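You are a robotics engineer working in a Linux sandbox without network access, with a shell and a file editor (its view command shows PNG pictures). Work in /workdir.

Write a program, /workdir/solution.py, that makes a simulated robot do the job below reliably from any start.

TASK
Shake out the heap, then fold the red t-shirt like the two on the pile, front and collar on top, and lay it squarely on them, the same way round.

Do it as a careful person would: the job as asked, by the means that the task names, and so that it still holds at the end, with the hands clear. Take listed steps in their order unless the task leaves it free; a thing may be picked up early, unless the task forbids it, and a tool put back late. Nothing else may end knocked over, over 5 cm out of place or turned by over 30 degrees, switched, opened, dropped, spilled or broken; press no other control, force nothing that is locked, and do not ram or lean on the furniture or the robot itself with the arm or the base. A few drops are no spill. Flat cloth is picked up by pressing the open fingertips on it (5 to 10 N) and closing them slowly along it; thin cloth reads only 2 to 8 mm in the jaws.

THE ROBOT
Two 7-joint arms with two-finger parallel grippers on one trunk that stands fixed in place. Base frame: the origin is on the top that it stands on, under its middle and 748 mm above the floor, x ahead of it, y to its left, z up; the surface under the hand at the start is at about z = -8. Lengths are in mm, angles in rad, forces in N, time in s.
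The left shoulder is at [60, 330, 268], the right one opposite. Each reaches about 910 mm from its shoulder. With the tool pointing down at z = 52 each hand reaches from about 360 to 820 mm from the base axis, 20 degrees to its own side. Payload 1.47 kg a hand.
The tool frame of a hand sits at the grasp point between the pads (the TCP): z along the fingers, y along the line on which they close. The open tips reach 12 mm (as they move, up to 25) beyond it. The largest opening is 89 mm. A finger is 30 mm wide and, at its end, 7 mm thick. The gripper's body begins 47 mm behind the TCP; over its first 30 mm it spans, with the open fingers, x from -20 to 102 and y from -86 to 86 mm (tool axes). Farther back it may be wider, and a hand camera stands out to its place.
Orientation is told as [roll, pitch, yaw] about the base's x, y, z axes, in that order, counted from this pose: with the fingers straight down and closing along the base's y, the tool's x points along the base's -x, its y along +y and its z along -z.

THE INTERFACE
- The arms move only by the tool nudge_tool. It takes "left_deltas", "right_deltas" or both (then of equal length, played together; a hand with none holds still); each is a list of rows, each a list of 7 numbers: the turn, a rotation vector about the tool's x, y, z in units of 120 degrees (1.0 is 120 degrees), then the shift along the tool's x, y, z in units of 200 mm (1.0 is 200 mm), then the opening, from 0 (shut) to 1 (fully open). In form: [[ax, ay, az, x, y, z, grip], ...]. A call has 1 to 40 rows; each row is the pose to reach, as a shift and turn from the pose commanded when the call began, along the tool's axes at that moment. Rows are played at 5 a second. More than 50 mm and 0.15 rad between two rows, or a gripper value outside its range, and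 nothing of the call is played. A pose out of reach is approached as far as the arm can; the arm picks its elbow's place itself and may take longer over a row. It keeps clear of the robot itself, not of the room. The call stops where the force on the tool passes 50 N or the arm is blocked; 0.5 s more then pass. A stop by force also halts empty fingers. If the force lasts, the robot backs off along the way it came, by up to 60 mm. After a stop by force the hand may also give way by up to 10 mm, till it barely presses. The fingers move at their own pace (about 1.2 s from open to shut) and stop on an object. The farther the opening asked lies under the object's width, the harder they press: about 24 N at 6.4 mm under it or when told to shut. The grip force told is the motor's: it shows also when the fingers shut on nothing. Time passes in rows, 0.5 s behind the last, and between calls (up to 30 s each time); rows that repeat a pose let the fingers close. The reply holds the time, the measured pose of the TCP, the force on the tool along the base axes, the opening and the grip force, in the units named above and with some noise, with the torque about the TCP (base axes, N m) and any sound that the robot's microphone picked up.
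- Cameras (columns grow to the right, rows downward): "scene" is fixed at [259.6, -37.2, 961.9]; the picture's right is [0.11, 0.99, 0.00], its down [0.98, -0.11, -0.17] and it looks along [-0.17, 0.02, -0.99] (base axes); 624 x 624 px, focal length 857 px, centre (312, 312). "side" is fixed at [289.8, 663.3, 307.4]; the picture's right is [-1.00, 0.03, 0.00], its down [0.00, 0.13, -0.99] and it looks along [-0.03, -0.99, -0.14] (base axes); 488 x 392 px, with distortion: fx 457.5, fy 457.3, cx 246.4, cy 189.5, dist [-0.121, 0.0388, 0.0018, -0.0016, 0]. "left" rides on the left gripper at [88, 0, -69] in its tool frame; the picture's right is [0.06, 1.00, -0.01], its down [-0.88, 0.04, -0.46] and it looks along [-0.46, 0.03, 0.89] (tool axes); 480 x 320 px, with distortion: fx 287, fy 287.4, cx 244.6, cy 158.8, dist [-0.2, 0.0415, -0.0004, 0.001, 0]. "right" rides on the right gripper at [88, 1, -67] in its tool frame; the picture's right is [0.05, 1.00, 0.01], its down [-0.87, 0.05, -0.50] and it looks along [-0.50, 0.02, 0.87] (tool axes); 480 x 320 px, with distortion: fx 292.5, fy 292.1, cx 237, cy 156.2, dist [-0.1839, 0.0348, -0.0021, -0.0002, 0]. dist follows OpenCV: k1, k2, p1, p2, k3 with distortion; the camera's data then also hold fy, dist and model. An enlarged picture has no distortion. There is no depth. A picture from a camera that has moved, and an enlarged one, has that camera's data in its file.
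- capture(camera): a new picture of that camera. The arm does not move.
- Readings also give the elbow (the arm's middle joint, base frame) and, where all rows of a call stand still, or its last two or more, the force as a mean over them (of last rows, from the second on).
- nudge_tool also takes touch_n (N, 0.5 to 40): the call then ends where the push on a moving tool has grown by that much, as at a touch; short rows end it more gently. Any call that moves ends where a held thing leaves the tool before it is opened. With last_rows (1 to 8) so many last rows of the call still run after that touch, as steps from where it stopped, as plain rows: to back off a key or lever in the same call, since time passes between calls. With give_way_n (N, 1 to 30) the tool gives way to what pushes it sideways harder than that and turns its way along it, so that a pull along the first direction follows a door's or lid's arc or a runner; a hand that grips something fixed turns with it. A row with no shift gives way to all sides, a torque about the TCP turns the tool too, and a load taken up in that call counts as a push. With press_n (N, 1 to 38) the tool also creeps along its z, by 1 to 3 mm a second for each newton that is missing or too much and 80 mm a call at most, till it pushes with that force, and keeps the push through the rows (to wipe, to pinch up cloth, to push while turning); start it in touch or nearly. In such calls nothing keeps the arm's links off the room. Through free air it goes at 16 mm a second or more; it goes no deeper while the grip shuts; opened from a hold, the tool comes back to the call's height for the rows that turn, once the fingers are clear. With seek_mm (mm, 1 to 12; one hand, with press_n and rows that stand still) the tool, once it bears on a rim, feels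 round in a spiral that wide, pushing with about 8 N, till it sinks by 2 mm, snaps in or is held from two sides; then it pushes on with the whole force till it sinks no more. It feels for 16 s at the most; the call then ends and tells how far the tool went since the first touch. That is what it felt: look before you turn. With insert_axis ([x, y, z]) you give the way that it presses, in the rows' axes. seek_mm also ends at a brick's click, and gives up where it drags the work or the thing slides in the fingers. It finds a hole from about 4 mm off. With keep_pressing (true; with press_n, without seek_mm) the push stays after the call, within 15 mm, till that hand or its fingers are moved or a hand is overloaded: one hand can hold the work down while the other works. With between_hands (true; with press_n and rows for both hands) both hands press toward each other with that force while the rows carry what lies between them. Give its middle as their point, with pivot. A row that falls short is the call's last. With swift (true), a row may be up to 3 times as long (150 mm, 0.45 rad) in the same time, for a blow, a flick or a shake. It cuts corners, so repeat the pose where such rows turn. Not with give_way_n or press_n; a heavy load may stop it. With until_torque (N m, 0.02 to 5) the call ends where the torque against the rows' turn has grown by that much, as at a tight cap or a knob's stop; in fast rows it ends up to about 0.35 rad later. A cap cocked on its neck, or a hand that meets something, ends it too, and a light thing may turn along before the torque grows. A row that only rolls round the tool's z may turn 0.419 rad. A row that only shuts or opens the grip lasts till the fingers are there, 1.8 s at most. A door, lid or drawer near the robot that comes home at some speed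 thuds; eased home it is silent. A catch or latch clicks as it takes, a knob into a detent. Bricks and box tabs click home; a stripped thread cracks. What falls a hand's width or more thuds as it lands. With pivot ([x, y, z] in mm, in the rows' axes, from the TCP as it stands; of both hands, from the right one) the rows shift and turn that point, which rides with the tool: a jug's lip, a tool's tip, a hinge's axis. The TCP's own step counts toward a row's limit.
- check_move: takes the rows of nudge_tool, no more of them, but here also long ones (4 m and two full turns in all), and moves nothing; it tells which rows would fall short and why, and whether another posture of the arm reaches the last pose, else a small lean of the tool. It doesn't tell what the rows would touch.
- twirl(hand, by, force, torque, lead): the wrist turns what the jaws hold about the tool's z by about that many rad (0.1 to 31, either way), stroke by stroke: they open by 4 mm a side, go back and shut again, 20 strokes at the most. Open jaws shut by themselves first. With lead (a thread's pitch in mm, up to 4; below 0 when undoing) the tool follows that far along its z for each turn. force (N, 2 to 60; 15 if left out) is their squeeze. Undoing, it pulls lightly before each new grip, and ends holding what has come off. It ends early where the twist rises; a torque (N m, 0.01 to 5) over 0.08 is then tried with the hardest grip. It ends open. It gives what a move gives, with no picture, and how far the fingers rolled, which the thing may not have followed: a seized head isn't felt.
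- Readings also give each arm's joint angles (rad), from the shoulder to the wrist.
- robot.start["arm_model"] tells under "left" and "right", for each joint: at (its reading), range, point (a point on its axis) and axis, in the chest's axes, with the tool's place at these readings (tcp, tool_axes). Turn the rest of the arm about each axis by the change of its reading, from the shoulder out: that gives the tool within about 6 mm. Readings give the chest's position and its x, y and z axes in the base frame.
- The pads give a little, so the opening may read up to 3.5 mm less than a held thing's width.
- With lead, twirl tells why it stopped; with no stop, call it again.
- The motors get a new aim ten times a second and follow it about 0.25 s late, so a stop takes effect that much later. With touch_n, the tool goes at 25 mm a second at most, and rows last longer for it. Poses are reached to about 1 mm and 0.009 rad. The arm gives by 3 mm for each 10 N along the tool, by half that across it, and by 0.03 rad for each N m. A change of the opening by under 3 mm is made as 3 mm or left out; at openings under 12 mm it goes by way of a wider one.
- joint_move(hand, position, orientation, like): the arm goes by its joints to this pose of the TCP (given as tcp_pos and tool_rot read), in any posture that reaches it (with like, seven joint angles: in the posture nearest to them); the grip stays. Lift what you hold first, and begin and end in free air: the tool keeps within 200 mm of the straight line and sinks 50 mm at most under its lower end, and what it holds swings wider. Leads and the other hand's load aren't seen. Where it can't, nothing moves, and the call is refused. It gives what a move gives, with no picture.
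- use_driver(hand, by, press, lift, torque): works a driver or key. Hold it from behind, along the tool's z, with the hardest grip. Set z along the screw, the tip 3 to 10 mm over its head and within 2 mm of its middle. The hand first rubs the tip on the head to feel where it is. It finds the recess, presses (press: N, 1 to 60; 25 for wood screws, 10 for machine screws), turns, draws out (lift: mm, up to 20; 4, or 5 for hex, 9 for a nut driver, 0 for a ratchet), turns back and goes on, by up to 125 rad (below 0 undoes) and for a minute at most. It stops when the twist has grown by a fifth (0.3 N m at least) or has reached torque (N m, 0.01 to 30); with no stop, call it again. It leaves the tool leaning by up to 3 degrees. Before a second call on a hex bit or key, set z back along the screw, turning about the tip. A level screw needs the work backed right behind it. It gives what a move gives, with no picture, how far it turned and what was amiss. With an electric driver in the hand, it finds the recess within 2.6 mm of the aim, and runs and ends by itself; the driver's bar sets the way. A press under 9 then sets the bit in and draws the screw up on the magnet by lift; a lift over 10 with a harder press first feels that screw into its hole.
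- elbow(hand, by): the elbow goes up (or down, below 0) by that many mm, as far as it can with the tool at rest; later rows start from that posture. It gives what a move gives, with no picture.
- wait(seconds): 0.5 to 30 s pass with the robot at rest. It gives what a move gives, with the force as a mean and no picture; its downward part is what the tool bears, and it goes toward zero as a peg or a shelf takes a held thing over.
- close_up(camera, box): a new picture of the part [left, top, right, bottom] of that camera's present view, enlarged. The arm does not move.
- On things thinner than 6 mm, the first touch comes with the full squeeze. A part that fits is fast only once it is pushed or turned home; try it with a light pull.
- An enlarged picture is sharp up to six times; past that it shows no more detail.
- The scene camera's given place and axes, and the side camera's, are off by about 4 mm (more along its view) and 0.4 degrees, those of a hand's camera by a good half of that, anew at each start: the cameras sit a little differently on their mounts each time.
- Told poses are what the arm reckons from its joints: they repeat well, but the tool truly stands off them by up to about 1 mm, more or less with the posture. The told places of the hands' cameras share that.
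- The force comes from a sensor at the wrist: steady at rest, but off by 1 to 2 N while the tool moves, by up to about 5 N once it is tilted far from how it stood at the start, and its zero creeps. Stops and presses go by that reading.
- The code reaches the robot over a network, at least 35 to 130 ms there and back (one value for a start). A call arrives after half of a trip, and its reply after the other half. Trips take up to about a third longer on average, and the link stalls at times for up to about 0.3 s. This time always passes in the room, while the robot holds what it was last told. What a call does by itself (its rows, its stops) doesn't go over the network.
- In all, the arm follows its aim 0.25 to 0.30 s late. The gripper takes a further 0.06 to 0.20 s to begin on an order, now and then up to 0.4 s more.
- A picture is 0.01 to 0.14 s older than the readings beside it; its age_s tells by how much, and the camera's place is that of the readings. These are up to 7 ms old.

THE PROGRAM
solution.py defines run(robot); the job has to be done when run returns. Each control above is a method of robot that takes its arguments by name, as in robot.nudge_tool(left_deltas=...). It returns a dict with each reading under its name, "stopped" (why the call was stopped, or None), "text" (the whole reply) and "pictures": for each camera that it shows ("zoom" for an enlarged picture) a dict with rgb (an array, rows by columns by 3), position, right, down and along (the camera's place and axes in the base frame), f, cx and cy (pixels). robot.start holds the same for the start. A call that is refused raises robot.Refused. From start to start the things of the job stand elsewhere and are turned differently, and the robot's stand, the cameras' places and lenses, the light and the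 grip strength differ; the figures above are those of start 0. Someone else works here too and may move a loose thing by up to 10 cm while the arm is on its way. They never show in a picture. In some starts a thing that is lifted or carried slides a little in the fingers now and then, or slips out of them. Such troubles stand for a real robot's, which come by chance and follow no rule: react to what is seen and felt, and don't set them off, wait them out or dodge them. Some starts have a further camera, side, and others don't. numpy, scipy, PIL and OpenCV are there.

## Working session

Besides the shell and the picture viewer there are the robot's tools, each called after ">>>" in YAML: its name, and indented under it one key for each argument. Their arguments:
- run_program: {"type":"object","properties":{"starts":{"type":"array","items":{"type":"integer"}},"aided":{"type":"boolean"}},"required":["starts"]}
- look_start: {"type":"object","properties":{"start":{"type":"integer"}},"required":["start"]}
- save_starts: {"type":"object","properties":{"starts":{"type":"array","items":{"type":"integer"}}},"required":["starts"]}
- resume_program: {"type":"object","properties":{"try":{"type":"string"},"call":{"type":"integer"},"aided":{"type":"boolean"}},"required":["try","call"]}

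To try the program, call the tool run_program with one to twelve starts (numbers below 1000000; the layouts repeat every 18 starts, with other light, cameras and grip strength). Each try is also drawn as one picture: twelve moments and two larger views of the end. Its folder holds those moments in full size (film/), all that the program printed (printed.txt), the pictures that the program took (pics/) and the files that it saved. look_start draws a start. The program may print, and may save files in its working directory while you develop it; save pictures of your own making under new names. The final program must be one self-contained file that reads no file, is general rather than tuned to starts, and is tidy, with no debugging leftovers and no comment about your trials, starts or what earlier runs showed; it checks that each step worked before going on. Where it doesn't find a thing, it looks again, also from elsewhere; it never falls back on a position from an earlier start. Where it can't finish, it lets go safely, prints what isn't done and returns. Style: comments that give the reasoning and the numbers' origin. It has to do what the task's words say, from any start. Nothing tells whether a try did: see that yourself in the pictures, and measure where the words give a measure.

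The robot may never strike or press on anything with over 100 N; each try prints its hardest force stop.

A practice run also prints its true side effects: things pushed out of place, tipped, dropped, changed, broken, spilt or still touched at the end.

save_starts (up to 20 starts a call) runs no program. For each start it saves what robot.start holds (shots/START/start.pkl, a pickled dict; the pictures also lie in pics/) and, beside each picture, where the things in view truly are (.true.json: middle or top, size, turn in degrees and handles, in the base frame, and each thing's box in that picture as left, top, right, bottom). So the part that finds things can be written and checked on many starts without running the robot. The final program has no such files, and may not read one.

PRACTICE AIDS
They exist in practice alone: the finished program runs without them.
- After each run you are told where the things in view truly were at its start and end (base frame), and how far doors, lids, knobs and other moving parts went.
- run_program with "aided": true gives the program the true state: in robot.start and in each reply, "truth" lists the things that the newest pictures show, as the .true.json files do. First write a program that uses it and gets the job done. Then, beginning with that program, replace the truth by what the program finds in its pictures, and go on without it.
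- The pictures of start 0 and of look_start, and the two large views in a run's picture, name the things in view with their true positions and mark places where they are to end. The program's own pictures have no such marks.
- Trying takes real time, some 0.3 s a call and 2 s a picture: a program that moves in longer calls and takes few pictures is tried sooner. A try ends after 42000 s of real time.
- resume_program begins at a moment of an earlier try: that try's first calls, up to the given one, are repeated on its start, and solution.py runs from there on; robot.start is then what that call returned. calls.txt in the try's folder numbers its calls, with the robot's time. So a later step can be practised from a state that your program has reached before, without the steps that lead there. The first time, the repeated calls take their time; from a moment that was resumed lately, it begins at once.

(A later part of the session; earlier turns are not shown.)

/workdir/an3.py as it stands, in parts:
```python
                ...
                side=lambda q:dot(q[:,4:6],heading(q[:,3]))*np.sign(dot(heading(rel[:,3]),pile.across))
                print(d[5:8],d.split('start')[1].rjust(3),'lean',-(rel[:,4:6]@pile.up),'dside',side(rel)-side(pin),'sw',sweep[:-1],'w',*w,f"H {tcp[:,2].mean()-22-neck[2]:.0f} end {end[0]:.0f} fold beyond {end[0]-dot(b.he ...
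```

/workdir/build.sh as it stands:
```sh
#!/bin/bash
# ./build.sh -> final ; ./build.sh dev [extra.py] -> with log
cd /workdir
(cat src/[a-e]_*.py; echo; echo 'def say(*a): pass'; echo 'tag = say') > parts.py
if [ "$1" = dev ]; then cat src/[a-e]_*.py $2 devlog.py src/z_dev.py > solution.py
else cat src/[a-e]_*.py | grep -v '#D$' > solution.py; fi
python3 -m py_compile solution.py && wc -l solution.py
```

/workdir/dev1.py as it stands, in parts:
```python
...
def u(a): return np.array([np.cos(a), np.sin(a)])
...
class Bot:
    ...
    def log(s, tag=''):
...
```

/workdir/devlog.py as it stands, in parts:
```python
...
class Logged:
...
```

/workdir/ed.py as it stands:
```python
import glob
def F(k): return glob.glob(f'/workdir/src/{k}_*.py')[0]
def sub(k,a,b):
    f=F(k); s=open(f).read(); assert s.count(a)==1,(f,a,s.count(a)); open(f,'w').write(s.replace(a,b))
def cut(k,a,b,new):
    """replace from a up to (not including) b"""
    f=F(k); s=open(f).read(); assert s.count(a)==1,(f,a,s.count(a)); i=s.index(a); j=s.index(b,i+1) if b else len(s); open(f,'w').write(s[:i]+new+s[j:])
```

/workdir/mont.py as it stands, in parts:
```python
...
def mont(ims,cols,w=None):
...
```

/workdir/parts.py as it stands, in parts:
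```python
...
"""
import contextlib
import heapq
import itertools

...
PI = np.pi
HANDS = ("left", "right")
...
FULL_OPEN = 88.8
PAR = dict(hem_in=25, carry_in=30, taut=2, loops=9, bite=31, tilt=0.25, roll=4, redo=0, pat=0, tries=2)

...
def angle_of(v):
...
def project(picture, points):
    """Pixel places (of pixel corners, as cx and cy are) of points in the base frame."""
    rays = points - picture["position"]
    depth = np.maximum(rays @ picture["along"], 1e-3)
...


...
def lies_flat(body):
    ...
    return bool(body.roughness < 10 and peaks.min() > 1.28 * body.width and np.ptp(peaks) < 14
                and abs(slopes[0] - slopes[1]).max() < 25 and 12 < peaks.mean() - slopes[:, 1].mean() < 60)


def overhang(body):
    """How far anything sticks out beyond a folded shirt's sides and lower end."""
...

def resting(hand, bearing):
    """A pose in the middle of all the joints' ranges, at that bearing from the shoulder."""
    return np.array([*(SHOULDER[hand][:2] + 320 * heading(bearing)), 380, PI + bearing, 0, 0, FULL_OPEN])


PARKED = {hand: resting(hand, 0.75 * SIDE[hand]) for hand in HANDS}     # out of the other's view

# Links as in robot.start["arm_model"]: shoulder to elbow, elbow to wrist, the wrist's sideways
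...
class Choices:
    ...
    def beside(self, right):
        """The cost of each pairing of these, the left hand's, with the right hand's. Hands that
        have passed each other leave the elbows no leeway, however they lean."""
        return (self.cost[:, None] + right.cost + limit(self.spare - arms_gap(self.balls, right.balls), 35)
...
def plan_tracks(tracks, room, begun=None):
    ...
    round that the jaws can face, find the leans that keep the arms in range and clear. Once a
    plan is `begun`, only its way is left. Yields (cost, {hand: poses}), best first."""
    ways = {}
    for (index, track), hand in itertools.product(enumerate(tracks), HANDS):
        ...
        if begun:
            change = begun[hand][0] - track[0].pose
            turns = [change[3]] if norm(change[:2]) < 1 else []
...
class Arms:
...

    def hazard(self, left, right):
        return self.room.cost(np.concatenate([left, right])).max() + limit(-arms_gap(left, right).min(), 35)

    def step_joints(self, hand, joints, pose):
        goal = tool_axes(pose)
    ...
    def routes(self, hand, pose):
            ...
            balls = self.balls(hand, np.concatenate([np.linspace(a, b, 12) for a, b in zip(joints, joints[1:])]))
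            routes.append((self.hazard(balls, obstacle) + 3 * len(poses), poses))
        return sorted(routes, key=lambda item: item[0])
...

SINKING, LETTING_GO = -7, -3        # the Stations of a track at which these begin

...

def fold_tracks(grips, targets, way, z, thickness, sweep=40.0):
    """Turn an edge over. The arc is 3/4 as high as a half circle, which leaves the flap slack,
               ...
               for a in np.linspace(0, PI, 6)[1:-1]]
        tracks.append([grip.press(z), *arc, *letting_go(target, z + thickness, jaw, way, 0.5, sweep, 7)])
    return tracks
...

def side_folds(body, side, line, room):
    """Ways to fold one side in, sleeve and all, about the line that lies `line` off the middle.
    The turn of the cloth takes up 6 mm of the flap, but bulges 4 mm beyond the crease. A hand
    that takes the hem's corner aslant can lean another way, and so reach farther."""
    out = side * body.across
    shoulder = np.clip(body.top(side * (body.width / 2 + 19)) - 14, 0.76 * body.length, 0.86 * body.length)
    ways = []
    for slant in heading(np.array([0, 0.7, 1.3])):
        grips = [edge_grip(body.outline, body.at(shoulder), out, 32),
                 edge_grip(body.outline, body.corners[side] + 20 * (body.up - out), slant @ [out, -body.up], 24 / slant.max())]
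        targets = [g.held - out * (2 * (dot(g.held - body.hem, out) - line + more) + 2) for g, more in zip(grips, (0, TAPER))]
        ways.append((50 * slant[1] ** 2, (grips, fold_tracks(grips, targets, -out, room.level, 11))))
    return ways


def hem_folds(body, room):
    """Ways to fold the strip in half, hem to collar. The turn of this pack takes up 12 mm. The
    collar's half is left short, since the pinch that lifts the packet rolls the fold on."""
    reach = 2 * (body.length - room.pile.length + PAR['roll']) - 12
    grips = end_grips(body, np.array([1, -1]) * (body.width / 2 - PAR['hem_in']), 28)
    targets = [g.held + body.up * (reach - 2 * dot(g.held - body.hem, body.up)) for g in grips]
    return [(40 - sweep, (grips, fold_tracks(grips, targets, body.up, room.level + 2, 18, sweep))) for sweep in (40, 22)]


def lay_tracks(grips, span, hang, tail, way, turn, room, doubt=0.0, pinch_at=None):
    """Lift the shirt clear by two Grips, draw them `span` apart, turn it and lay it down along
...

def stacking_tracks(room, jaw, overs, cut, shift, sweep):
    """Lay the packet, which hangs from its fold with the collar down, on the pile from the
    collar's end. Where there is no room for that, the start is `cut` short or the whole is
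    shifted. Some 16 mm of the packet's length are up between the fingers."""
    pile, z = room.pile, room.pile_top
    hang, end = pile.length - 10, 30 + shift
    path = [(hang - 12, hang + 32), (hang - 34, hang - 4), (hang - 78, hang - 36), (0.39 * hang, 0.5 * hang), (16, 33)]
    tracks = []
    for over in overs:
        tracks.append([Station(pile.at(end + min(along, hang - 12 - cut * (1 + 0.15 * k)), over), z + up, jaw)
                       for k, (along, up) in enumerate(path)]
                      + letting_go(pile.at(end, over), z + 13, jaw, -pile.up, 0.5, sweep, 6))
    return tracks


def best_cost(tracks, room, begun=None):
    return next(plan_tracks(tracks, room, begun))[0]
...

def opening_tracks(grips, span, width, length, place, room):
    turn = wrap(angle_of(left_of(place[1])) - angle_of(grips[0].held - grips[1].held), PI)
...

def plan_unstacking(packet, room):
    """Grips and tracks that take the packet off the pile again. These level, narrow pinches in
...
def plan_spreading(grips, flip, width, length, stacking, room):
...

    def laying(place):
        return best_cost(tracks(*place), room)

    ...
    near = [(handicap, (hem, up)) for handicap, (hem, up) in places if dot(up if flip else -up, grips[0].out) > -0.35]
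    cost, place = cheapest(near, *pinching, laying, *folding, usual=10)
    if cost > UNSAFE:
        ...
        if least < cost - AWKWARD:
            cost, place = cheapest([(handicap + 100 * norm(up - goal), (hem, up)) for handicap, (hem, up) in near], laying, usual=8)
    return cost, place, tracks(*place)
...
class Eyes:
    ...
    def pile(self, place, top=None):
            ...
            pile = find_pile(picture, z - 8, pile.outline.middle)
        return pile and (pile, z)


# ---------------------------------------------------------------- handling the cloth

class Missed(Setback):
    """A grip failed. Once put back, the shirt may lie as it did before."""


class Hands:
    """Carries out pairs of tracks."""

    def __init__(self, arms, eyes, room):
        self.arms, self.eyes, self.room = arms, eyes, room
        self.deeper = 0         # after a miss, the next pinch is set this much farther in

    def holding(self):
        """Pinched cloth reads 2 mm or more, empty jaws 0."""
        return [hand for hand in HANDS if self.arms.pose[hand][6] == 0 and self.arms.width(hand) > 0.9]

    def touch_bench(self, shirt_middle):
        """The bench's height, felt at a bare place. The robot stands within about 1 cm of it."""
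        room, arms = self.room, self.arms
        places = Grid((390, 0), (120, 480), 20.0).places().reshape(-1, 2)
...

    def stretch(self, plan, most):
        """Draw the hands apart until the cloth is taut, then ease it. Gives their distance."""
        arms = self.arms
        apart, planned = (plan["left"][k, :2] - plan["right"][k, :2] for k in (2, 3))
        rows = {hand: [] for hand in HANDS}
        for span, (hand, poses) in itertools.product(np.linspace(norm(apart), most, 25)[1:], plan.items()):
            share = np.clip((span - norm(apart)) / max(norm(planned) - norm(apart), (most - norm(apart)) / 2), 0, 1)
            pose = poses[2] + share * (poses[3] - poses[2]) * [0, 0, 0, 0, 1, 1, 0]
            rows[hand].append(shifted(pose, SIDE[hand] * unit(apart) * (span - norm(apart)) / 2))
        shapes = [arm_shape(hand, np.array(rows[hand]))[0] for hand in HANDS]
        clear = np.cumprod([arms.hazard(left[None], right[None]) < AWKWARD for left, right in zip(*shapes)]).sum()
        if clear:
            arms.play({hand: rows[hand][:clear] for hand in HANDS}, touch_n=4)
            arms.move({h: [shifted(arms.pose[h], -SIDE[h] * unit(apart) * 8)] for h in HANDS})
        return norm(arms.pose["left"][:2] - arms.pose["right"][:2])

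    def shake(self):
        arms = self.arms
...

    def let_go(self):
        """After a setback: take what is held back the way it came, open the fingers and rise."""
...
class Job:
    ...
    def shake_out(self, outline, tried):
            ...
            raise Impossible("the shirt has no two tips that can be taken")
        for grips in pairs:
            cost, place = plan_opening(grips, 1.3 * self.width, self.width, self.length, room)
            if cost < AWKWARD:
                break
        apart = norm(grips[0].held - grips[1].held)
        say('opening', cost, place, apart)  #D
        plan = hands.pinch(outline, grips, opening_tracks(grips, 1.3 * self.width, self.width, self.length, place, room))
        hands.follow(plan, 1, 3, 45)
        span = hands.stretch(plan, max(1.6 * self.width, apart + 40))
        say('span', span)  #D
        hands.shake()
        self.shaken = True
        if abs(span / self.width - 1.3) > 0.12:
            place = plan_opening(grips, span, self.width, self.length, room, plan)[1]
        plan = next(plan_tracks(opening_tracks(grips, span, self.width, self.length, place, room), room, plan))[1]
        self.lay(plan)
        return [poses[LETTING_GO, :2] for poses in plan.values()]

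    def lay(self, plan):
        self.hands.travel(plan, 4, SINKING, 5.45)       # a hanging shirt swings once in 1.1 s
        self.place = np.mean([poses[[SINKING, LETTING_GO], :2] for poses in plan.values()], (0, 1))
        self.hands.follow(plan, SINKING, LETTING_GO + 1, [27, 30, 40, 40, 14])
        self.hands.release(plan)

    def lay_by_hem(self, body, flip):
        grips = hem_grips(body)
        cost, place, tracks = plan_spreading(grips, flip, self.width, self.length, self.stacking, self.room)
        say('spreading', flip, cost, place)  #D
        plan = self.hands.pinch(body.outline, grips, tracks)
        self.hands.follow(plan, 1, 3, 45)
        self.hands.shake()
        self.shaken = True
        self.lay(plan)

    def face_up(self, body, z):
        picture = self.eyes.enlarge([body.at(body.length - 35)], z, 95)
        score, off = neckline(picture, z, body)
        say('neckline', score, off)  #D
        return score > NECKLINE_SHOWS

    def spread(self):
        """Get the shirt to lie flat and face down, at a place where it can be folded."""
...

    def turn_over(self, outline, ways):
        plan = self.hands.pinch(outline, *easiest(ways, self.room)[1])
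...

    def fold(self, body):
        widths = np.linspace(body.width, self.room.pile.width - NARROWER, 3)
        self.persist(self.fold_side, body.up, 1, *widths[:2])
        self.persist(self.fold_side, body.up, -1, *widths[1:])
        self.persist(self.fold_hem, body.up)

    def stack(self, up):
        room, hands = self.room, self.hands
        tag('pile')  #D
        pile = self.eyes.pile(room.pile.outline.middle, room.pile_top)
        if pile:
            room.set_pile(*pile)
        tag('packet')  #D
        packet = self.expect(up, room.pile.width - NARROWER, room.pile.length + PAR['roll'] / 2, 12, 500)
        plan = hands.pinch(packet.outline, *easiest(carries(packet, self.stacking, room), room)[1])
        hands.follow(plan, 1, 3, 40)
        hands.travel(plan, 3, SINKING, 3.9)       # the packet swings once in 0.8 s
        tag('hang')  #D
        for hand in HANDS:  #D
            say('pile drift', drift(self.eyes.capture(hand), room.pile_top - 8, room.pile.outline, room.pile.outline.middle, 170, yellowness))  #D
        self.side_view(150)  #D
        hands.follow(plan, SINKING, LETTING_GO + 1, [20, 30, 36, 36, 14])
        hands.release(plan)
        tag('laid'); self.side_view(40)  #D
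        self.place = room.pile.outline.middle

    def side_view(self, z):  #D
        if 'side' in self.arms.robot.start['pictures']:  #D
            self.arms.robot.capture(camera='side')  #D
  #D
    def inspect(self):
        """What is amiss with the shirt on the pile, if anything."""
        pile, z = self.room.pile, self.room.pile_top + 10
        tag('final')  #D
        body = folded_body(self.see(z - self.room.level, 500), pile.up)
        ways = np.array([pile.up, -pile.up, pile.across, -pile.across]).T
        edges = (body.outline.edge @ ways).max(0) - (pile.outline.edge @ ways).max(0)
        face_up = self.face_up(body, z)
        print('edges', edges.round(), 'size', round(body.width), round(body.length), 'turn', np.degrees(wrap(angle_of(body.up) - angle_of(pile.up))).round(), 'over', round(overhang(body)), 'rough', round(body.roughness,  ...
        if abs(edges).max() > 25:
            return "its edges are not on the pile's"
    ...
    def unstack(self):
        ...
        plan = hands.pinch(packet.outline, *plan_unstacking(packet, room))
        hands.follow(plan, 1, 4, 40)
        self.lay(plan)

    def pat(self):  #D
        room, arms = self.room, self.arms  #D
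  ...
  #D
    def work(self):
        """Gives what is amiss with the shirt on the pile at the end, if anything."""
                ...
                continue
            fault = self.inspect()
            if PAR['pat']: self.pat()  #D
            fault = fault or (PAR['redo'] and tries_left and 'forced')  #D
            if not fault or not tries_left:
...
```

View /workdir/tmp/a.png

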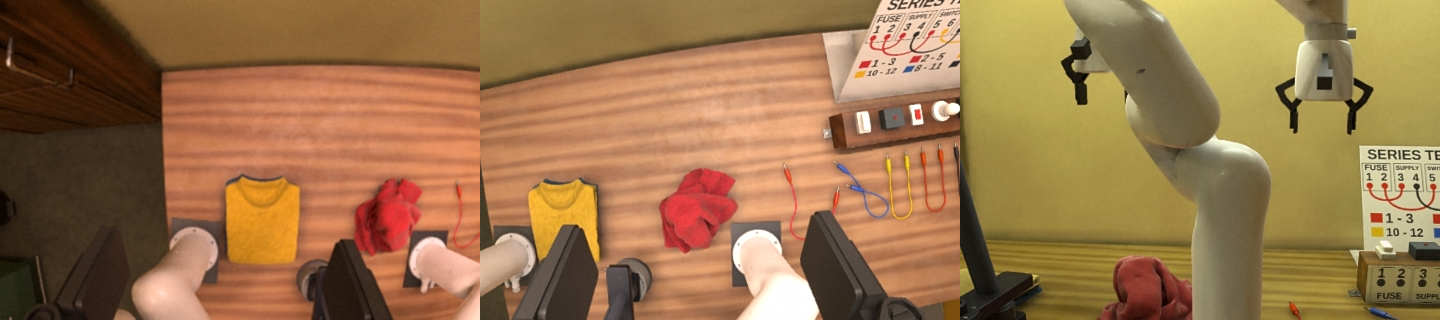

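```bash
cd /workdir && cat > t7.py <<'E'
import pickle,glob,re,sys,numpy as np
from rooms import *
def collar(body):
    overs=np.arange(-0.34,0.34,0.003)*body.width
    top=body.top(overs); sm=ndimage.gaussian_filter1d(top,3); sharp=sm-ndimage.gaussian_filter1d(top,14,mode='nearest')
    mids=np.arange(-50,51.); halves=np.arange(0.1,0.21,0.005)*body.width
    sc=sum(np.interp(mids[:,None]+s*halves,overs,sharp) for s in (1,-1))
    i,j=np.unravel_index(sc.argmax(),sc.shape)
    return mids[i],halves[j],sc.max()
for d in sorted(glob.glob('runs/01[678]_*')):
    P=pickle.load(open(d+'/pics.pkl','rb')); R=[l for l in open(d+'/log.txt') if l.startswith('room')][0].split(); lev=float(R[1])
    S=[p for p in P if p['who'].startswith('enlarge<shirt')]
    for a,p in zip(S,S[1:]):
        if a['tag'].startswith('spread') and p['tag'].startswith('side'):
            b=find_body(outline_of(p,lev+4),260,390); n=dot(np.array(p['truth']['red t-shirt']['neck'][:2])-b.hem,b.across); c=collar(b)
            print(d[5:],f'{n:.0f}:{c[0]:.0f}({c[1]:.0f},{c[2]:.0f})',end=' | ')
E
OMP_NUM_THREADS=1 python3 t7.py | sed 's/_start/_/g'; echo; cat > t8.py <<'E'
from rooms import *
np.set_printoptions(precision=2,suppress=True,linewidth=220)
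for d in ['runs/018_start82','runs/016_start64']:
    r,S=room_of(d); print(r.ahead,r.depth,np.degrees(angle_of(r.ahead)))
    p=np.array([397,398,327,PI+angle_of(np.array([337,68.]))+.5,0,0,88.]); b=arm_shape('left',p)[0]; print(b[:,:2]@r.ahead+BALL_RADII-r.depth)
E
OMP_NUM_THREADS=1 python3 t8.py; grep -m1 'passed its limit' runs/018_start82/calls.txt runs/018_start82/printed.txt | cut -c1-400; ls runs/018_start82
```

```text
016_54 11:15(38,8) | 016_55 5:8(46,10) | 016_60 15:20(43,9) | 016_61 4:10(48,10) | 016_62 2:1(51,10) | 016_63 6:6(46,10) | 016_64 -2:-2(49,10) | 016_65 13:8(50,9) | 016_66 18:17(49,7) | 016_68 8:12(37,6) | 016_69 6:9(49,10) | 016_71 10:10(47,10) | 017_219 -1:0(43,10) | 017_76 15:17(49,10) | 017_77 14:12(48,9) | 017_78 3:1(47,9) | 017_79 6:12(49,11) | 017_81 -3:5(40,9) | 017_83 23:24(50,10) | 017_84 9:3(50,10) | 017_86 11:14(47,9) | 017_87 12:12(50,8) | 017_88 11:12(49,11) | 017_89 8:11(45,9) | 018_101 -5:-1(46,10) | 018_101 -3:1(46,11) | 018_102 7:12(47,9) | 018_104 14:14(47,11) | 018_104 21:21(48,8) | 018_237 5:6(45,10) | 018_72 2:2(48,10) | 018_73 7:11(47,9) | 018_73 -38:-41(39,6) | 018_74 14:16(51,9) | 018_82 0:-2(48,11) | 018_94 6:8(43,8) | 018_94 4:4(49,9) | 018_96 -4:-7(44,8) | 018_97 7:11(48,9) | 
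[0.99 0.11] 563.9999999999998 6.5
[-100.5   -66.81 -102.19  -21.16  -79.16  -76.5   -72.5  -142.22 -231.13 -318.04 -402.95 -476.66 -435.85]
[0.99 0.12] 564.0 7.0
[ -97.46  -64.    -98.91  -17.7   -76.16  -73.46  -69.46 -139.23 -228.2  -315.18 -400.15 -473.92 -433.08]
runs/018_start82/printed.txt:Starting over: stopped (left hand): the force on the tool passed its limit at 60 N (the readings are from after the stop); the commanded pose is now the measured one.
calls.txt
film
film.png
log.txt
pics
pics.pkl
printed.txt
solution.py
```

```bash
cd /workdir && grep 'pat<work' runs/018_start72/log.txt | cut -c1-130 | sed -n 3,9p; grep -h ^room runs/018_start72/log.txt | cut -c1-200; python3 - <<'E'
import pickle,cv2,numpy as np,glob
from parts import *
from mont import mont
ims=[]
for n in (72,73,74,94,96,97,102,104,237):
    P=pickle.load(open(f'/workdir/runs/018_start{n}/pics.pkl','rb'))
    p=[p for p in P if p['tag']=='laid_side'][0]
    c=np.array(p['truth']['folded yellow t-shirt']['centre'][:2]+[35.]); u=project(p,c); s=p['f']/dot(c-p['position'],p['along'])
    M=np.array([[1.3/s,0,200-u[0]*1.3/s],[0,1.3/s,110-u[1]*1.3/s]]); im=cv2.warpAffine(p['rgb'][...,::-1],M,(400,220),flags=cv2.INTER_CUBIC); cv2.putText(im,str(n),(3,14),0,.5,(255,255,255)); ims.append(im)
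cv2.imwrite('tmp/a.png',mont(ims,3))
E
```

```text
[2539s t=310.5] pat<work  | l [277 342  71] F[-0.5, 0.1, 0.3] w49.9 el[-11 313 557] j7 0.6
[2614s t=312.3] pat<work  | l [275 337  52] F[0.1, 1.1, 3.2] w49.9 el[  6 318 561] j7 0.6
[2648s t=313.6] pat<work  | l [276 342 180] F[-0.5, 0.1, -0.6] w49.9 el[-81 292 527] j7 0.7
[2648s t=314.6] swing<reach<pat<work  | l [305 389 178] F[-0.5, 0.2, -0.6] w49.9 el[-31 292 549] j7 0.6
[2649s t=315.4] swing<reach<pat<work  | r [ 294 -548  392] F[0.2, 0.0, 0.2] w88.9 el[ -13 -267  550] j7 0.0
[2662s t=316.6] pat<work  | l [303 390  71] F[-0.5, 0.3, 0.4] w49.9 el[ 38 322 565] j7 0.5
[2716s t=318.4] pat<work  | l [301 385  52] F[0.1, 1.0, 3.6] w49.9 el[ 52 327 566] j7 0.5
room -7.668265240306372 663.9999999999999 pile [292.2  368.38] 59.804556537901 178.9090909090909 220.5 23.0 stacking 42.39203493426284 ((np.float64(65.45454545454545), np.float64(-65.45454545454545)),
```

View /workdir/tmp/a.png

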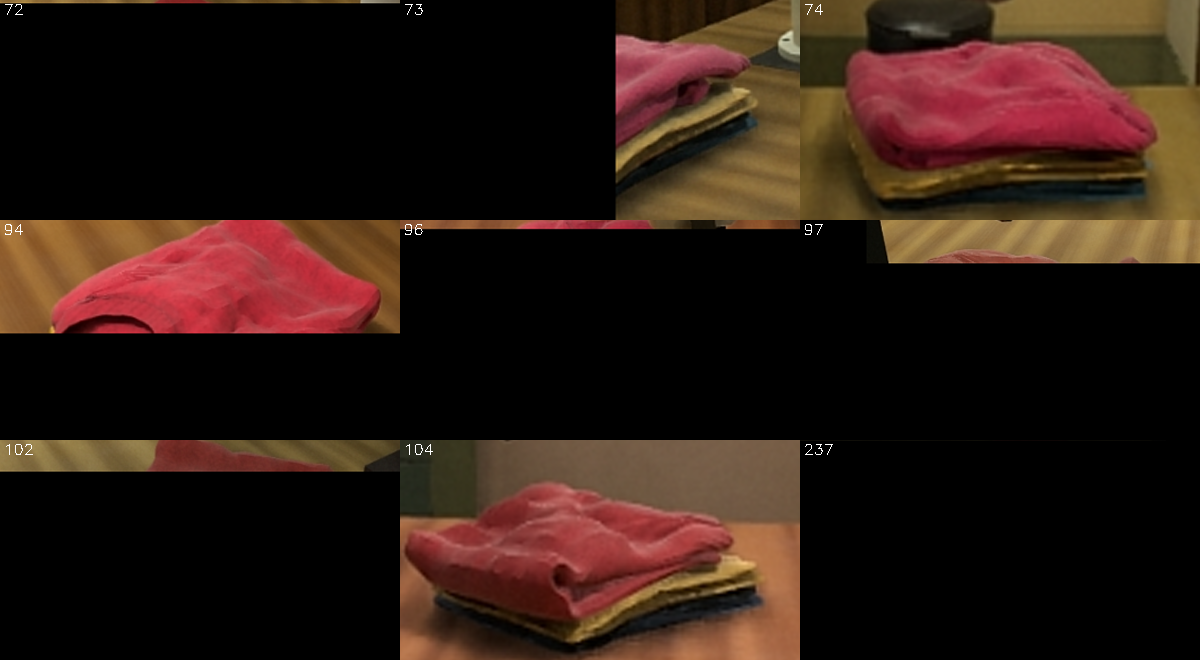

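```bash
cd /workdir && cp -r src tmp/src_018
python3 - <<'E'
from ed import *
sub('a',"PAR = dict(hem_in=25, carry_in=30, taut=2, loops=9, bite=31, tilt=0.25, roll=4, redo=0, pat=0, tries=2)",
 "PAR = dict(hem_in=25, carry_in=28, taut=2, loops=9, bite=31, tilt=0.25, roll=6, redo=0, tries=2, hem_rise=14, rise=16, end=34, pat=4, fix=2)")
# collar
sub('b','''def overhang(body):''','''def collar_middle(body):
    """How far to the left of the body's axis the collar's two peaks are centred. They stand
    80 to 100 mm apart."""
    overs = np.arange(-110.0, 111.0)
    top = np.maximum(body.top(overs), body.length - 45)
    peaked = ndimage.gaussian_filter1d(top, 3) - ndimage.gaussian_filter1d(top, 14, mode="nearest")
    middles, halves = np.arange(-45.0, 46.0), np.arange(34.0, 64.0)
    return middles[sum(np.interp(middles[:, None] + s * halves, overs, peaked) for s in (1, -1)).max(1).argmax()]


def overhang(body):''')
sub('b',"and 12 < peaks.mean() - slopes[:, 1].mean() < 60)","and 12 < peaks.mean() - slopes[:, 1].mean() < 60\n                and abs(collar_middle(body)) < 28)")
# resting pose, routes
cut('c','def resting(','PARKED =','''def resting(hand, bearing):
    """A pose in the middle of all the joints' ranges, at that bearing from the shoulder. The
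    fingers point a little inward, so that the camera does not stand out beyond the wrist."""
    return np.array([*(SHOULDER[hand][:2] + 245 * heading(bearing)), 390, PI + bearing, *(0.3 * heading(bearing)), FULL_OPEN])


''')
sub('c','''    def hazard(self, left, right):
        return self.room.cost(np.concatenate([left, right])).max()''','''    def hazard(self, left, right, spare=0.0):
        return self.room.cost(np.concatenate([left, right]), spare).max()''')
sub('c',"self.hazard(balls, obstacle) + 3 * len(poses)","self.hazard(balls, obstacle, spare=25) + 3 * len(poses)")
# folds
sub('d',"def fold_tracks(grips, targets, way, z, thickness, sweep=40.0):","def fold_tracks(grips, targets, way, z, thickness, rise, sweep=40.0):")
sub('d',"way, 0.5, sweep, 7)])","way, 0.5, sweep, rise)])")
cut('d','def side_folds(','def hem_folds(','''def side_folds(body, side, line, room):
    """Ways to fold one side in, sleeve and all, about the line that lies `line` off the middle.
    The turn of the cloth takes up 6 mm of the flap, but the hands draw the crease in by as much.
    A hand that takes its corner aslant can lean another way, and so reach farther."""
    out = side * body.across
    shoulder = np.clip(body.top(side * (body.width / 2 + 19)) - 14, 0.76 * body.length, 0.86 * body.length)
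    uppers = [(0, edge_grip(body.outline, body.at(shoulder), out, 32)),
              (45, edge_grip(body.outline, body.at(shoulder - 15, side * (body.width / 2 - 12)), unit(out + body.up), 32))]
    lowers = [(50 * slant[1] ** 2, edge_grip(body.outline, body.corners[side] + 20 * (body.up - out),
                                             slant @ [out, -body.up], 24 / slant.max()))
              for slant in heading(np.array([0, 0.7, 1.3]))]
    ways = []
    for pair in itertools.product(uppers, lowers):
        handicaps, grips = zip(*pair)
        targets = [g.held - out * (2 * (dot(g.held - body.hem, out) - line + more) - 2) for g, more in zip(grips, (0, TAPER))]
        ways.append((sum(handicaps), (grips, fold_tracks(grips, targets, -out, room.level, 11, 7))))
    return ways


''')
sub('d',"room.level + 2, 18, sweep)","room.level + 2, 18, PAR['hem_rise'], sweep)")
cut('d','def lay_tracks(','def best_cost(','''def laying(held, jaws, span, hang, tail, way, turn, room, doubt=0.0):
    """Tracks that take a hanging shirt from two places and lay it down along `way`, its lowest
    part at `tail`. The hands sink as fast as they advance, so that the cloth is neither dragged
    nor slack. It is expected to `hang` so far, or up to `doubt` farther."""
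    half = np.outer([1, -1], heading(angle_of(held[0] - held[1]) + turn)) * span / 2
    z, top = room.level, room.pile_top + hang + doubt
    tracks = turning([held, tail - (25 + 0.4 * doubt) * way + half], [top + 25, top], jaws, turn)
    for jaw, track, end in zip(np.add(jaws, turn), tracks, tail + half):
        track += [Station(end + along * way, z + up, jaw)
                  for along, up in ((10, hang), (45, hang - 25), (hang / 2 + 15, hang / 2), (hang - 15, 24))]
        track += letting_go(end + (hang + 3) * way, z + 6, jaw, way, 0.0, 36, 2)
    return tracks


def lay_tracks(grips, span, hang, tail, way, turn, room, doubt=0.0, pinch_at=None):
    """Lift the shirt clear by two Grips, turn it over the middle of its new place, draw the
    hands `span` apart there, and lay it down."""
    held, jaws = np.array([g.held for g in grips]), np.array([g.jaw for g in grips])
    half = np.outer([0.5, -0.5], heading(angle_of(held[0] - held[1]) + turn))
    middle = tail + way * hang / 2
    # Rise over the cloth, not over its edge, lest it be swept across the bench.
    inward = -np.mean([g.out for g in grips], 0) * hang / 2
    aloft = held + ((inward + middle - held.mean(0)) / 2 if pinch_at is None else inward)
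    low, top = room.level if pinch_at is None else pinch_at, room.pile_top + hang + doubt + 25
    turns = turning([aloft, middle + half * norm(held[0] - held[1])], [top, top], jaws, turn)
    lays = laying(middle + half * span, jaws + turn, span, hang, tail, way, 0.0, room, doubt)
    return [[grip.press(low), Station(grip.held + 0.25 * inward, low + 0.3 * hang, grip.jaw), *turned, lay[0], *lay[SINKING - 1:]]
            for grip, turned, lay in zip(grips, turns, lays)]


def stacking_tracks(room, jaw, overs, cut, shift, sweep, twist=0.0):
    """Lay the packet, which hangs from its fold with the collar down, on the pile from the
    collar's end. Where there is no room for that, the start is `cut` short or the whole is
    shifted; for a packet that hangs askew it is twisted. Some 30 mm of the packet's length are
    up between the fingers."""
    pile, z = room.pile, room.pile_top
    hang, up = pile.length - 10, heading(angle_of(pile.up) + twist)
    path = [(hang - 12, hang + 32), (hang - 34, hang - 4), (hang - 78, hang - 36), (0.35 * hang, 0.45 * hang), (16, 33)]
    tracks = []
    for over in overs:
        end = pile.at(PAR['end'] + shift) + over * left_of(up)
        tracks.append([Station(end + min(along, hang - 12 - cut * (1 + 0.15 * k)) * up, z + height, jaw + twist)
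                       for k, (along, height) in enumerate(path)]
                      + letting_go(end, z + 13, jaw + twist, -up, 0.5, sweep, PAR['rise']))
    return tracks


''')
sub('d',"SINKING, LETTING_GO = -7, -3        # the Stations of a track at which these begin","TAUT, SINKING, HALF_DOWN, LETTING_GO = -9, -7, -5, -3       # Stations of a track, counted from its end")
cut('d','def opening_tracks(','def plan_unstacking(','''def plan_opening(held, pointing, span, width, length, room, tracks, begun=None):
    """The (cost, tracks) that lay out a shirt which is held by two tips. These are mostly the
    sleeves' ends, so they should point against the pile's collar: the last lay turns the shirt
    over. Else it is laid the way the tips are `pointing`, so that they do not fold back."""
    def laid(place):
        turn = wrap(angle_of(left_of(place[1])) - angle_of(held[0] - held[1]), PI)
        return tracks(span, hang, *place, turn, room, doubt=30)

    hang = opening_hang(span, width, length)
    ahead = unit(left_of(held[0] - held[1]))
    ahead *= np.sign(dot(ahead, pointing))
    wide = max(span / width, 1.0) + 0.05
    shape = np.array([[0, 0.3], [0, 1], [0.35, 1], [0.7, 1.1], [1.05, wide], [1.05, 0.7], [1.05, 0.25]])
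    options = free_places(shape, width, hang, room,
                          lambda up: 20 + 20 * dot(up, room.pile.up) + 20 * up[1] ** 2 + 25 * (dot(up, ahead) < 0))
    cost, place = cheapest(options, lambda place: best_cost(laid(place), room, begun), usual=8)
    say('opening', cost, place, norm(held[0] - held[1]))  #D
    return cost, laid(place)


''')
sub('a',"import contextlib\n","import contextlib\nimport functools\n")
sub('d',"    def laying(place):\n        return best_cost(tracks(*place), room)","    def moving(place):\n        return best_cost(tracks(*place), room)")
sub('d',"*pinching, laying, *folding","*pinching, moving, *folding")
sub('d',"in near], laying, usual=8)","in near], moving, usual=8)")
# hands
cut('e','    def stretch(','    def shake(','''    def stretch(self, plan, most):
        """Draw the hands apart until the cloth is taut, then ease it."""
        arms = self.arms
        apart, planned = (plan["left"][k, :2] - plan["right"][k, :2] for k in (TAUT - 1, TAUT))
        rows = {hand: [] for hand in HANDS}
        for span, (hand, poses) in itertools.product(np.linspace(norm(apart), most, 25)[1:], plan.items()):
            share = np.clip((span - norm(apart)) / max(norm(planned) - norm(apart), (most - norm(apart)) / 2), 0, 1)
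            pose = poses[TAUT - 1] + share * (poses[TAUT] - poses[TAUT - 1]) * [0, 0, 0, 0, 1, 1, 0]
            rows[hand].append(shifted(pose, SIDE[hand] * unit(apart) * (span - norm(apart)) / 2))
        shapes = [arm_shape(hand, np.array(rows[hand]))[0] for hand in HANDS]
        clear = np.cumprod([arms.hazard(left[None], right[None]) < UNSAFE for left, right in zip(*shapes)]).sum()
        if clear:
            arms.play({hand: rows[hand][:clear] for hand in HANDS}, touch_n=4)
            arms.move({h: [shifted(arms.pose[h], -SIDE[h] * unit(apart) * 8)] for h in HANDS})

''')
sub('e','''    def let_go(self):''','''    def pat(self, body):
        """Pat the air out of the shirt on the pile. Fingertips that go down to the pile's former
        top press with about 5 N."""
        room, arms = self.room, self.arms
        places = [body.at(along * body.length, over * body.width) for along, over in (
            (0.3, -0.27), (0.3, 0), (0.3, 0.27), (0.62, 0.27), (0.62, 0), (0.62, -0.27), (0.46, -0.14), (0.46, 0.14))]
        stations = [Station(place, room.pile_top - PAR['pat'], angle_of(body.up), 34, pressing=True) for place in places]
        ways = [(hand, [station.choices(hand, turn * PI, room) for station in stations]) for hand in HANDS for turn in range(-1, 4)]
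        hand, way = min(ways, key=lambda way: sum(min(choices.cost[0], 30) for choices in way[1]))
        poses = [choices.poses[0] for choices in way if choices.cost[0] < 30]
        say('pats', len(poses))  #D
        if poses:
            arms.reach(stand_off({hand: poses[0], OTHER[hand]: shifted(PARKED[OTHER[hand]], up=-150)}, room, 150))
            arms.move({hand: [shifted(poses[0], up=100)]}, 15)
            arms.move({hand: [shifted(pose, up=up) for pose in poses for up in (70, 30, 0, 0, 35, 70)]})
            self.withdraw()

    def let_go(self):''')
cut('e','        for grips in pairs:\n','    def face_up(','''        for grips in pairs:
            cost, tracks = plan_opening([g.held for g in grips], grips[0].out + grips[1].out, 1.3 * self.width,
                                        self.width, self.length, room, functools.partial(lay_tracks, grips))
            if cost < AWKWARD:
                break
        plan = hands.pinch(outline, grips, tracks)
        hands.follow(plan, 1, TAUT, 45)
        hands.stretch(plan, max(1.6 * self.width, norm(grips[0].held - grips[1].held) + 40))
        hands.shake()
        self.shaken = True
        # The span tells how far the shirt hangs, so the rest is planned anew.
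        now = dict(self.arms.pose)
        held, jaws = np.array([now[h][:2] for h in HANDS]), [now[h][3] + PI / 2 for h in HANDS]
        pointing = plan["left"][-1, :2] - plan["left"][SINKING, :2]
        tracks = plan_opening(held, pointing, norm(held[0] - held[1]), self.width, self.length, room,
                              functools.partial(laying, held, jaws), now)[1]
        plan = next(plan_tracks(tracks, room, now))[1]
        self.lay(plan, 1)
        return [poses[LETTING_GO, :2] for poses in plan.values()]

    def lay(self, plan, first):
        self.hands.travel(plan, first, SINKING, 5.45)       # a hanging shirt swings once in 1.1 s
        self.place = np.mean([poses[[SINKING, LETTING_GO], :2] for poses in plan.values()], (0, 1))
        self.hands.follow(plan, SINKING, LETTING_GO + 1, [27, 30, 40, 40, 14])
        self.hands.release(plan)

    def lay_by_hem(self, body, flip):
        grips = hem_grips(body)
        cost, place, tracks = plan_spreading(grips, flip, self.width, self.length, self.stacking, self.room)
        say('spreading', flip, cost, place)  #D
        plan = self.hands.pinch(body.outline, grips, tracks)
        self.hands.follow(plan, 1, 3, 45)
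        self.hands.travel(plan, 3, TAUT + 1, 5.45)
        self.hands.shake()
        self.shaken = True
        self.lay(plan, TAUT + 1)

''')
sub('c',"change = begun[hand][0] - track[0].pose","change = begun[hand] - track[0].pose")
sub('c','''Once a
    plan is `begun`, only its way is left.''','''Hands that
    have `begun`, at these poses, have only one way left.''')
sub('e','''        hands.follow(plan, 1, 4, 40)
        self.lay(plan)''','''        hands.follow(plan, 1, 3, 40)
        self.lay(plan, 3)''')
cut('e','    def spread(','    def turn_over(','''    def can_fold(self, body):
        room, line = self.room, (self.room.pile.width - NARROWER) / 2
        costs = [step((body.hem, body.up)) for step in folding_costs(body.width, body.length, self.stacking, room)]
        costs += [easiest(side_folds(body, side, line, room), room)[0] for side in (1, -1)]
        say('folding cost', np.round(costs))  #D
        return max(costs) < 0.75 * UNSAFE       # a fold may shift the shirt a little

    def spread(self):
        """Get the shirt to lie flat and face down, at a place where it can be folded."""
        tried, by_hem = [], 0
        for _ in range(14):
            tag('spread')  #D
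            if _ > PAR['loops']: break  #D
            try:
                outline = self.see()
                body = find_body(outline, 0.82 * self.width, 1.2 * self.width)
                flat = body is not None and lies_flat(body)
                face_up = flat and self.face_up(body, self.room.level + 4)
                say('body', body and (body.hem, body.up, body.width, body.length, body.roughness, collar_middle(body), body.top(np.linspace(-.6, .6, 13) * body.width)), flat, face_up)  #D
                if flat:
                    self.width, self.length = body.width, body.length
                    if self.shaken and not face_up and self.can_fold(body):
                        return body
                if body is not None and by_hem < 3 + 2 * flat:
                    by_hem += 1
                    self.lay_by_hem(body, face_up)
                else:
                    tried, by_hem = self.shake_out(outline, tried), 0
            except Setback as setback:
                print(f"Trying again: {setback}.")
                self.hands.let_go()
                if not isinstance(setback, Missed):
                    by_hem += 3         # the same move would fail the same way
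        raise Impossible("the shirt would not lie flat")

''')
cut('e','    def fold(self, body):','    def side_view(','''    def fold(self, body):
        """The creases are set by the collar, which may lie a little off the hem's middle."""
        strip = self.room.pile.width - NARROWER
        between = (body.width + strip) / 2 + collar_middle(body)
        self.persist(self.fold_side, body.up, 1, body.width, between)
        self.persist(self.fold_side, body.up, -1, between, strip)
        self.persist(self.fold_hem, body.up)

    def stack(self, up):
        room, hands = self.room, self.hands
        tag('pile')  #D
        pile = self.eyes.pile(room.pile.outline.middle, room.pile_top)
        if pile:
            room.set_pile(*pile)
        tag('packet')  #D
        packet = self.expect(up, room.pile.width - NARROWER, room.pile.length + PAR['roll'] / 2, 12, 500)
        plan = hands.pinch(packet.outline, *easiest(carries(packet, self.stacking, room), room)[1])
        hands.follow(plan, 1, 3, 40)
        hands.travel(plan, 3, SINKING, 3.9)       # the packet swings once in 0.8 s
        tag('hang')  #D
        for hand in HANDS:
            moved = drift(self.eyes.capture(hand), room.pile_top - 8, room.pile.outline, room.pile.outline.middle, 170, yellowness)
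            say('pile drift', moved)  #D
            if norm(moved) > 15:
                raise Missed("the pile has been moved")
        plan = self.aim_collar(plan)
        hands.follow(plan, HALF_DOWN + 1, LETTING_GO + 1, [30, 14])
        hands.release(plan)
        self.place = room.pile.outline.middle

    def aim_collar(self, plan):
        """Lay the packet's collar half down and look. One pinch often takes more cloth than the
        other, so that it lands askew: it is then lifted and laid again. Gives the amended plan."""
        room, hands = self.room, self.hands
        overs, cut, shift, sweep = self.stacking
        twist = 0.0
        for _ in range(3):
            hands.follow(plan, SINKING, HALF_DOWN + 1, [20, 30, 36])
            tag('half')  #D
            beyond, aside = self.eyes.collar_error()
            say('collar error', round(beyond), round(aside))  #D
            if abs(beyond) < 12 and abs(aside) < 7 or _ == PAR['fix']:
                break
            # A packet that is too long or short should be so by the same at both ends.
            shift, twist = shift - beyond / 2 * (shift == self.stacking[2]), twist - aside / (0.62 * room.pile.length)
            amended = {hand: shifted_plan(poses, room.pile, shift - self.stacking[2], twist) for hand, poses in plan.items()}
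        return plan

''')
cut('e','    def pat(self):  #D','    def work(self):','')
E
```

```text
(no output)
```

```bash
cd /workdir && python3 - <<'E'
from ed import *
cut('d','def stacking_tracks(','def best_cost(','''def stacking_tracks(room, jaw, overs, cut, shift, sweep):
    """Lay the packet, which hangs from its fold with the collar down, on the pile from the
    collar's end. Where there is no room for that, the start is `cut` short or the whole is
    shifted. Some 30 mm of the packet's length are up between the fingers."""
    pile, z = room.pile, room.pile_top
    hang, end = pile.length - 10, PAR['end'] + shift
    path = [(hang - 12, hang + 32), (hang - 34, hang - 4), (hang - 78, hang - 36), (0.35 * hang, 0.45 * hang), (16, 33)]
    tracks = []
    for over in overs:
        tracks.append([Station(pile.at(end + min(along, hang - 12 - cut * (1 + 0.15 * k)), over), z + up, jaw)
                       for k, (along, up) in enumerate(path)]
                      + letting_go(pile.at(end, over), z + 13, jaw, -pile.up, 0.5, sweep, PAR['rise']))
    return tracks


''')
sub('c','def resting(','''def turned(poses, about, angle, by):
    """The poses turned about an upright axis, and shifted."""
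    turn = heading(angle + np.array([0, PI / 2]))
    return np.column_stack([(poses[:, :2] - about) @ turn + about + by, poses[:, 2], poses[:, 3] + angle,
                            poses[:, 4:6] @ turn, poses[:, 6]])


def resting(''')
cut('e','    def aim_collar(','    def side_view(','''    def aim_collar(self, plan):
        """Lay the packet's collar half down and look. One pinch often takes more cloth than the
        other, so that it lands askew: it is then lifted and laid again. Gives the amended plan."""
        pile, hands = self.room.pile, self.hands
        plan = {hand: poses[SINKING - 1:] for hand, poses in plan.items()}
        hands.follow(plan, 1, HALF_DOWN + 1, [20, 30, 36])
        for share in (0.5, 0):      # a wrong length is shared between the two ends, once
            tag('half')  #D
            beyond, aside = self.eyes.collar_error()
            say('collar error', round(beyond), round(aside))  #D
            if abs(share * beyond) < 6 and abs(aside) < 7:
                break
            fold = np.mean([poses[LETTING_GO, :2] for poses in plan.values()], 0)
            amended = ({hand: turned(poses, fold, -part * aside / (0.62 * pile.length), -part * share * beyond * pile.up)
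                        for hand, poses in plan.items()} for part in (1, 0.7, 0.4))
            better = next((paths for paths in amended if self.arms.clear_poses(paths) == len(paths["left"]) and self.arms.can(paths)), None)
            if better is None:
                break
            hands.follow({hand: [*plan[hand][2::-1], better[hand][0]] for hand in HANDS}, 0, None, [36, 30, 20, 5])
            plan = better
            hands.follow(plan, 1, HALF_DOWN + 1, [20, 30, 36])
        else:  #D
            say('collar error', *np.round(self.eyes.collar_error()))  #D
        return plan

''')
cut('e','    def side_view(','    def inspect(','')
sub('e','''        shapes = [arm_shape(hand, np.array(rows[hand]))[0] for hand in HANDS]
        clear = np.cumprod([arms.hazard(left[None], right[None]) < UNSAFE for left, right in zip(*shapes)]).sum()
''','''        clear = arms.clear_poses(rows)
''')
sub('c','''    def step_joints(''','''    def clear_poses(self, paths):
        """Through how many of their poses the arms keep clear of the room and of each other."""
        shapes = [arm_shape(hand, np.array(paths[hand]))[0] for hand in HANDS]
        return np.cumprod([self.hazard(left[None], right[None]) < UNSAFE for left, right in zip(*shapes)]).sum()

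    def step_joints(''')
sub('e','''        return pile and (pile, z)
''','''        return pile and (pile, z)

    def collar_error(self):
        """How far the collar's end of a half-laid packet lies beyond the pile's, and to the left.
        The hanging half hides the far side from each camera, so each judges its own side. An
        edge that is not seen counts as lying right."""
        pile, sides, ends = self.room.pile, [], []
        grid = Grid(pile.at(pile.length - 5), (60, 160), axis=pile.up)
        for hand in HANDS:
            rgb, seen = grid.view(self.capture(hand), self.room.pile_top + 6)
            mask = red_cloth(rgb, seen, grid.cell)
            if mask is None:
                continue
            side = np.sign(dot(self.picture["position"][:2] - pile.hem, pile.across))
            red, outward = Outline(grid, mask), side * pile.across
            for errors, sign, starts, way in ((sides, side, pile.at(pile.length - np.arange(45.0, 60.0)), outward),
                                              (ends, 1, pile.at(0.0, side * np.arange(15.0, 75.0)), pile.up)):
                reach = red.reach(starts, way)
                if grid.read(1.0 * seen, starts + (reach[:, None] + 4) * way).min() > 0.5:
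                    errors.append(sign * (reach.max() - pile.outline.reach(starts, way).max()))
        say('   ends', ends, 'sides', sides)  #D
        return [np.clip(np.mean(errors or 0), -40, 40) for errors in (ends, sides)]
''')
sub('e','''            fault = self.inspect()
            if PAR['pat']: self.pat()  #D
''','''            tag('fin0'); self.see(self.room.pile_top + 10 - self.room.level, 500)  #D
            self.hands.pat(self.room.pile)
            fault = self.inspect()
''')
E
cat > var.py <<'E'
VAR = {}
E
./build.sh dev var.py && cat fake2.py | head -60 && OMP_NUM_THREADS=1 timeout 500 python3 fake2.py 2>&1 | tail
```

```text
1778 solution.py
# dry run for python errors: reaches every row, replays outlines
import pickle,sys,numpy as np,time
from scipy.spatial.transform import Rotation as Rot
import parts as P; from parts import *; from data import D; from fake import Fake
np.set_printoptions(precision=1,suppress=True,linewidth=220)
class F2(Fake):
    def nudge_tool(s,**kw):
        l=Fake.nudge_tool(s,**kw); l['stopped']=None
        for h in HANDS:
            a=Arms.__new__(Arms); a.reading=l; l[h+'_joint angles']=list(arm_shape(h,a.measured(h,40))[1])
        if kw.get('touch_n')==3:
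            l['stopped']='touch'; h=[h for h in HANDS if h+'_deltas' in kw][0]; l[h+'_tcp_pos'][2]=-3.3+tip_reach(40)
        return l
    def joint_move(s,hand,position,orientation,like):
        l=dict(s.l); l[hand+'_tcp_pos']=position; l[hand+'_tool_rot']=orientation; l[hand+'_joint angles']=like; l['stopped']=None; s.l=l; return l
    def elbow(s,**k): print('elbow'); return s.l
    def capture(s,camera):
        s.n=getattr(s,'n',0)+1
        return {'pictures':{camera:s.start['pictures'][camera] if s.n<3 or camera=='side' else D[3]['survey_'+camera]}}
    def close_up(s,camera,box): return {'pictures':{'zoom':D[3]['pileZ']}}
st=pickle.load(open('shots/3/start.pkl','rb'))
pics={p['tag']:p for p in pickle.load(open('runs/009_start39/pics.pkl','rb'))}
seq=[D[3]['heapZ']]+[pics[k] for k in ('laid1_rightZ','laid2_rightZ','laid2_rightZ','laid2_rightZ','sides_rightZ','half_rightZ','final_leftZ')]
def see(self,thickness=4,height=650):
    self.eyes.look(self.place,height); k=len(seq); o=self.eyes.red_in(seq.pop(0),thickness-3,Grid([360,50],450))
    if k==4: o=Outline(o.grid,o.mask&(o.grid.places()[...,1]>-150))
    self.place=o.middle; return o
P.NARROWER=0; Job.see=see; P.drift=lambda *a:np.zeros(2); P.say=lambda *a: print(*[x for x in a if not isinstance(x,dict)])
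t=time.time(); run(F2(st,[])); print(time.time()-t)
    fault = job.work()
  File "/workdir/parts.py", line 1712, in work
    fault = self.inspect()
  File "/workdir/parts.py", line 1679, in inspect
    body = folded_body(self.see(z - self.room.level, 500), pile.up)
                       ~~~~~~~~^^^^^^^^^^^^^^^^^^^^^^^^^^
  File "/workdir/fake2.py", line 25, in see
    self.eyes.look(self.place,height); k=len(seq); o=self.eyes.red_in(seq.pop(0),thickness-3,Grid([360,50],450))
                                                                      ~~~~~~~^^^
IndexError: pop from empty list
```

```bash
cd /workdir && sed -i "s/'half_rightZ','final_leftZ')/'half_rightZ','final_leftZ','final_leftZ')/; s/^t=time.time(); run/ce=Eyes.collar_error; Eyes.collar_error=lambda s:(ce(s),(14,12))[1]\nt=time.time(); run/" fake2.py && cat > src/z_dev.py <<'E'


_run = run
def run(robot):
    global say, tag
    import traceback
    r = Logged(robot); say = r.say
    def tag(t): r.tag = t
    rng = np.random.default_rng(int(abs(sum(robot.start['left_tcp_pos'])) * 10))
    pick = {k: v[rng.integers(len(v))] for k, v in VAR.items()}
    PAR.update(pick); say('VAR', pick)
    try: _run(r)
    except Exception:
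        s = traceback.format_exc(); say(s); print(s[-300:])
    say('END', time.time() - r.t0)
E
cat > var.py <<'E'
VAR = dict(hem_rise=[10, 18], rise=[12, 20], pat=[2, 8])
PAR.update(tries=1, loops=5)
E
./build.sh dev var.py && OMP_NUM_THREADS=1 timeout 500 python3 fake2.py 2>&1 | grep -v route | cut -c1-200 | tail -40
```

```text
1778 solution.py
room -3.3000000000000007 736.0 pile [370.  281.7] 7.759612217943141 180.4375 222.5 15.0 stacking 19.65209995203564 ((np.float64(62.21875), np.float64(-62.21875)), 0, 0, 40)
body None False False
opening 8.585228619155103 (array([532.4, -34.9]), array([-1. , -0.2])) 175.5779607405525
plan 8
drift [0. 0.]
drift [0. 0.]
opening 8.522262882719378 (array([479.4, -38.9]), array([-1. , -0.2])) 503.66
body (array([478.5, -27.2]), array([-1. , -0.1]), np.float64(320.81932773109247), np.float64(282.5), np.float64(5.415585039115168), np.float64(43.0), array([300.5, 280.5, 282.5, 277.5, 275.5, 279.5, 2
spreading False 86.29631048774951 (array([609.2, -80. ]), array([-1.,  0.]))
plan 3
drift [0. 0.]
drift [0. 0.]
neckline 1.5674539854927452 30
body (array([602.1, -58.5]), array([-1., -0.]), np.float64(320.8333333333333), np.float64(441.5), np.float64(3.0471822320659525), np.float64(-2.0), array([357.5, 388.5, 400.5, 414.5, 427.5, 435.5, 428
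folding cost [30. 13. 10. 26. 13. 11.]
expect 320.8333333333333 441.5 got [601.9 -58.7] [-1. -0.] 321.28571428571433 441.5 2.6738569919320647 73.13009756980915
plan 13
drift [0. 0.]
drift [0. 0.]
expect 248.63541666666666 441.5 got [601.9 -58.7] [-1. -0.] 321.28571428571433 441.5 2.6738569919320647 73.13009756980915
Starting over: a fold did not lie as it should.
body None False False
opening 8.42058937445685 (array([533.5, -94.7]), array([-1. , -0.2])) 386.43791518800685
plan 7
drift [0. 0.]
drift [0. 0.]
opening 8.724829285344986 (array([480.3, -38.8]), array([-1. , -0.2])) 497.33333333333337
body None False False
opening 14.45446476324669 (array([ 533.5, -124.7]), array([-1. , -0.2])) 194.70358225053556
plan 13
drift [0. 0.]
drift [0. 0.]
opening 8.223601764368752 (array([ 482.2, -130. ]), array([-1.,  0.])) 497.3333333333334
body None False False
The red shirt is not folded and on the pile: the shirt has no two tips that can be taken.
42.60865831375122
```

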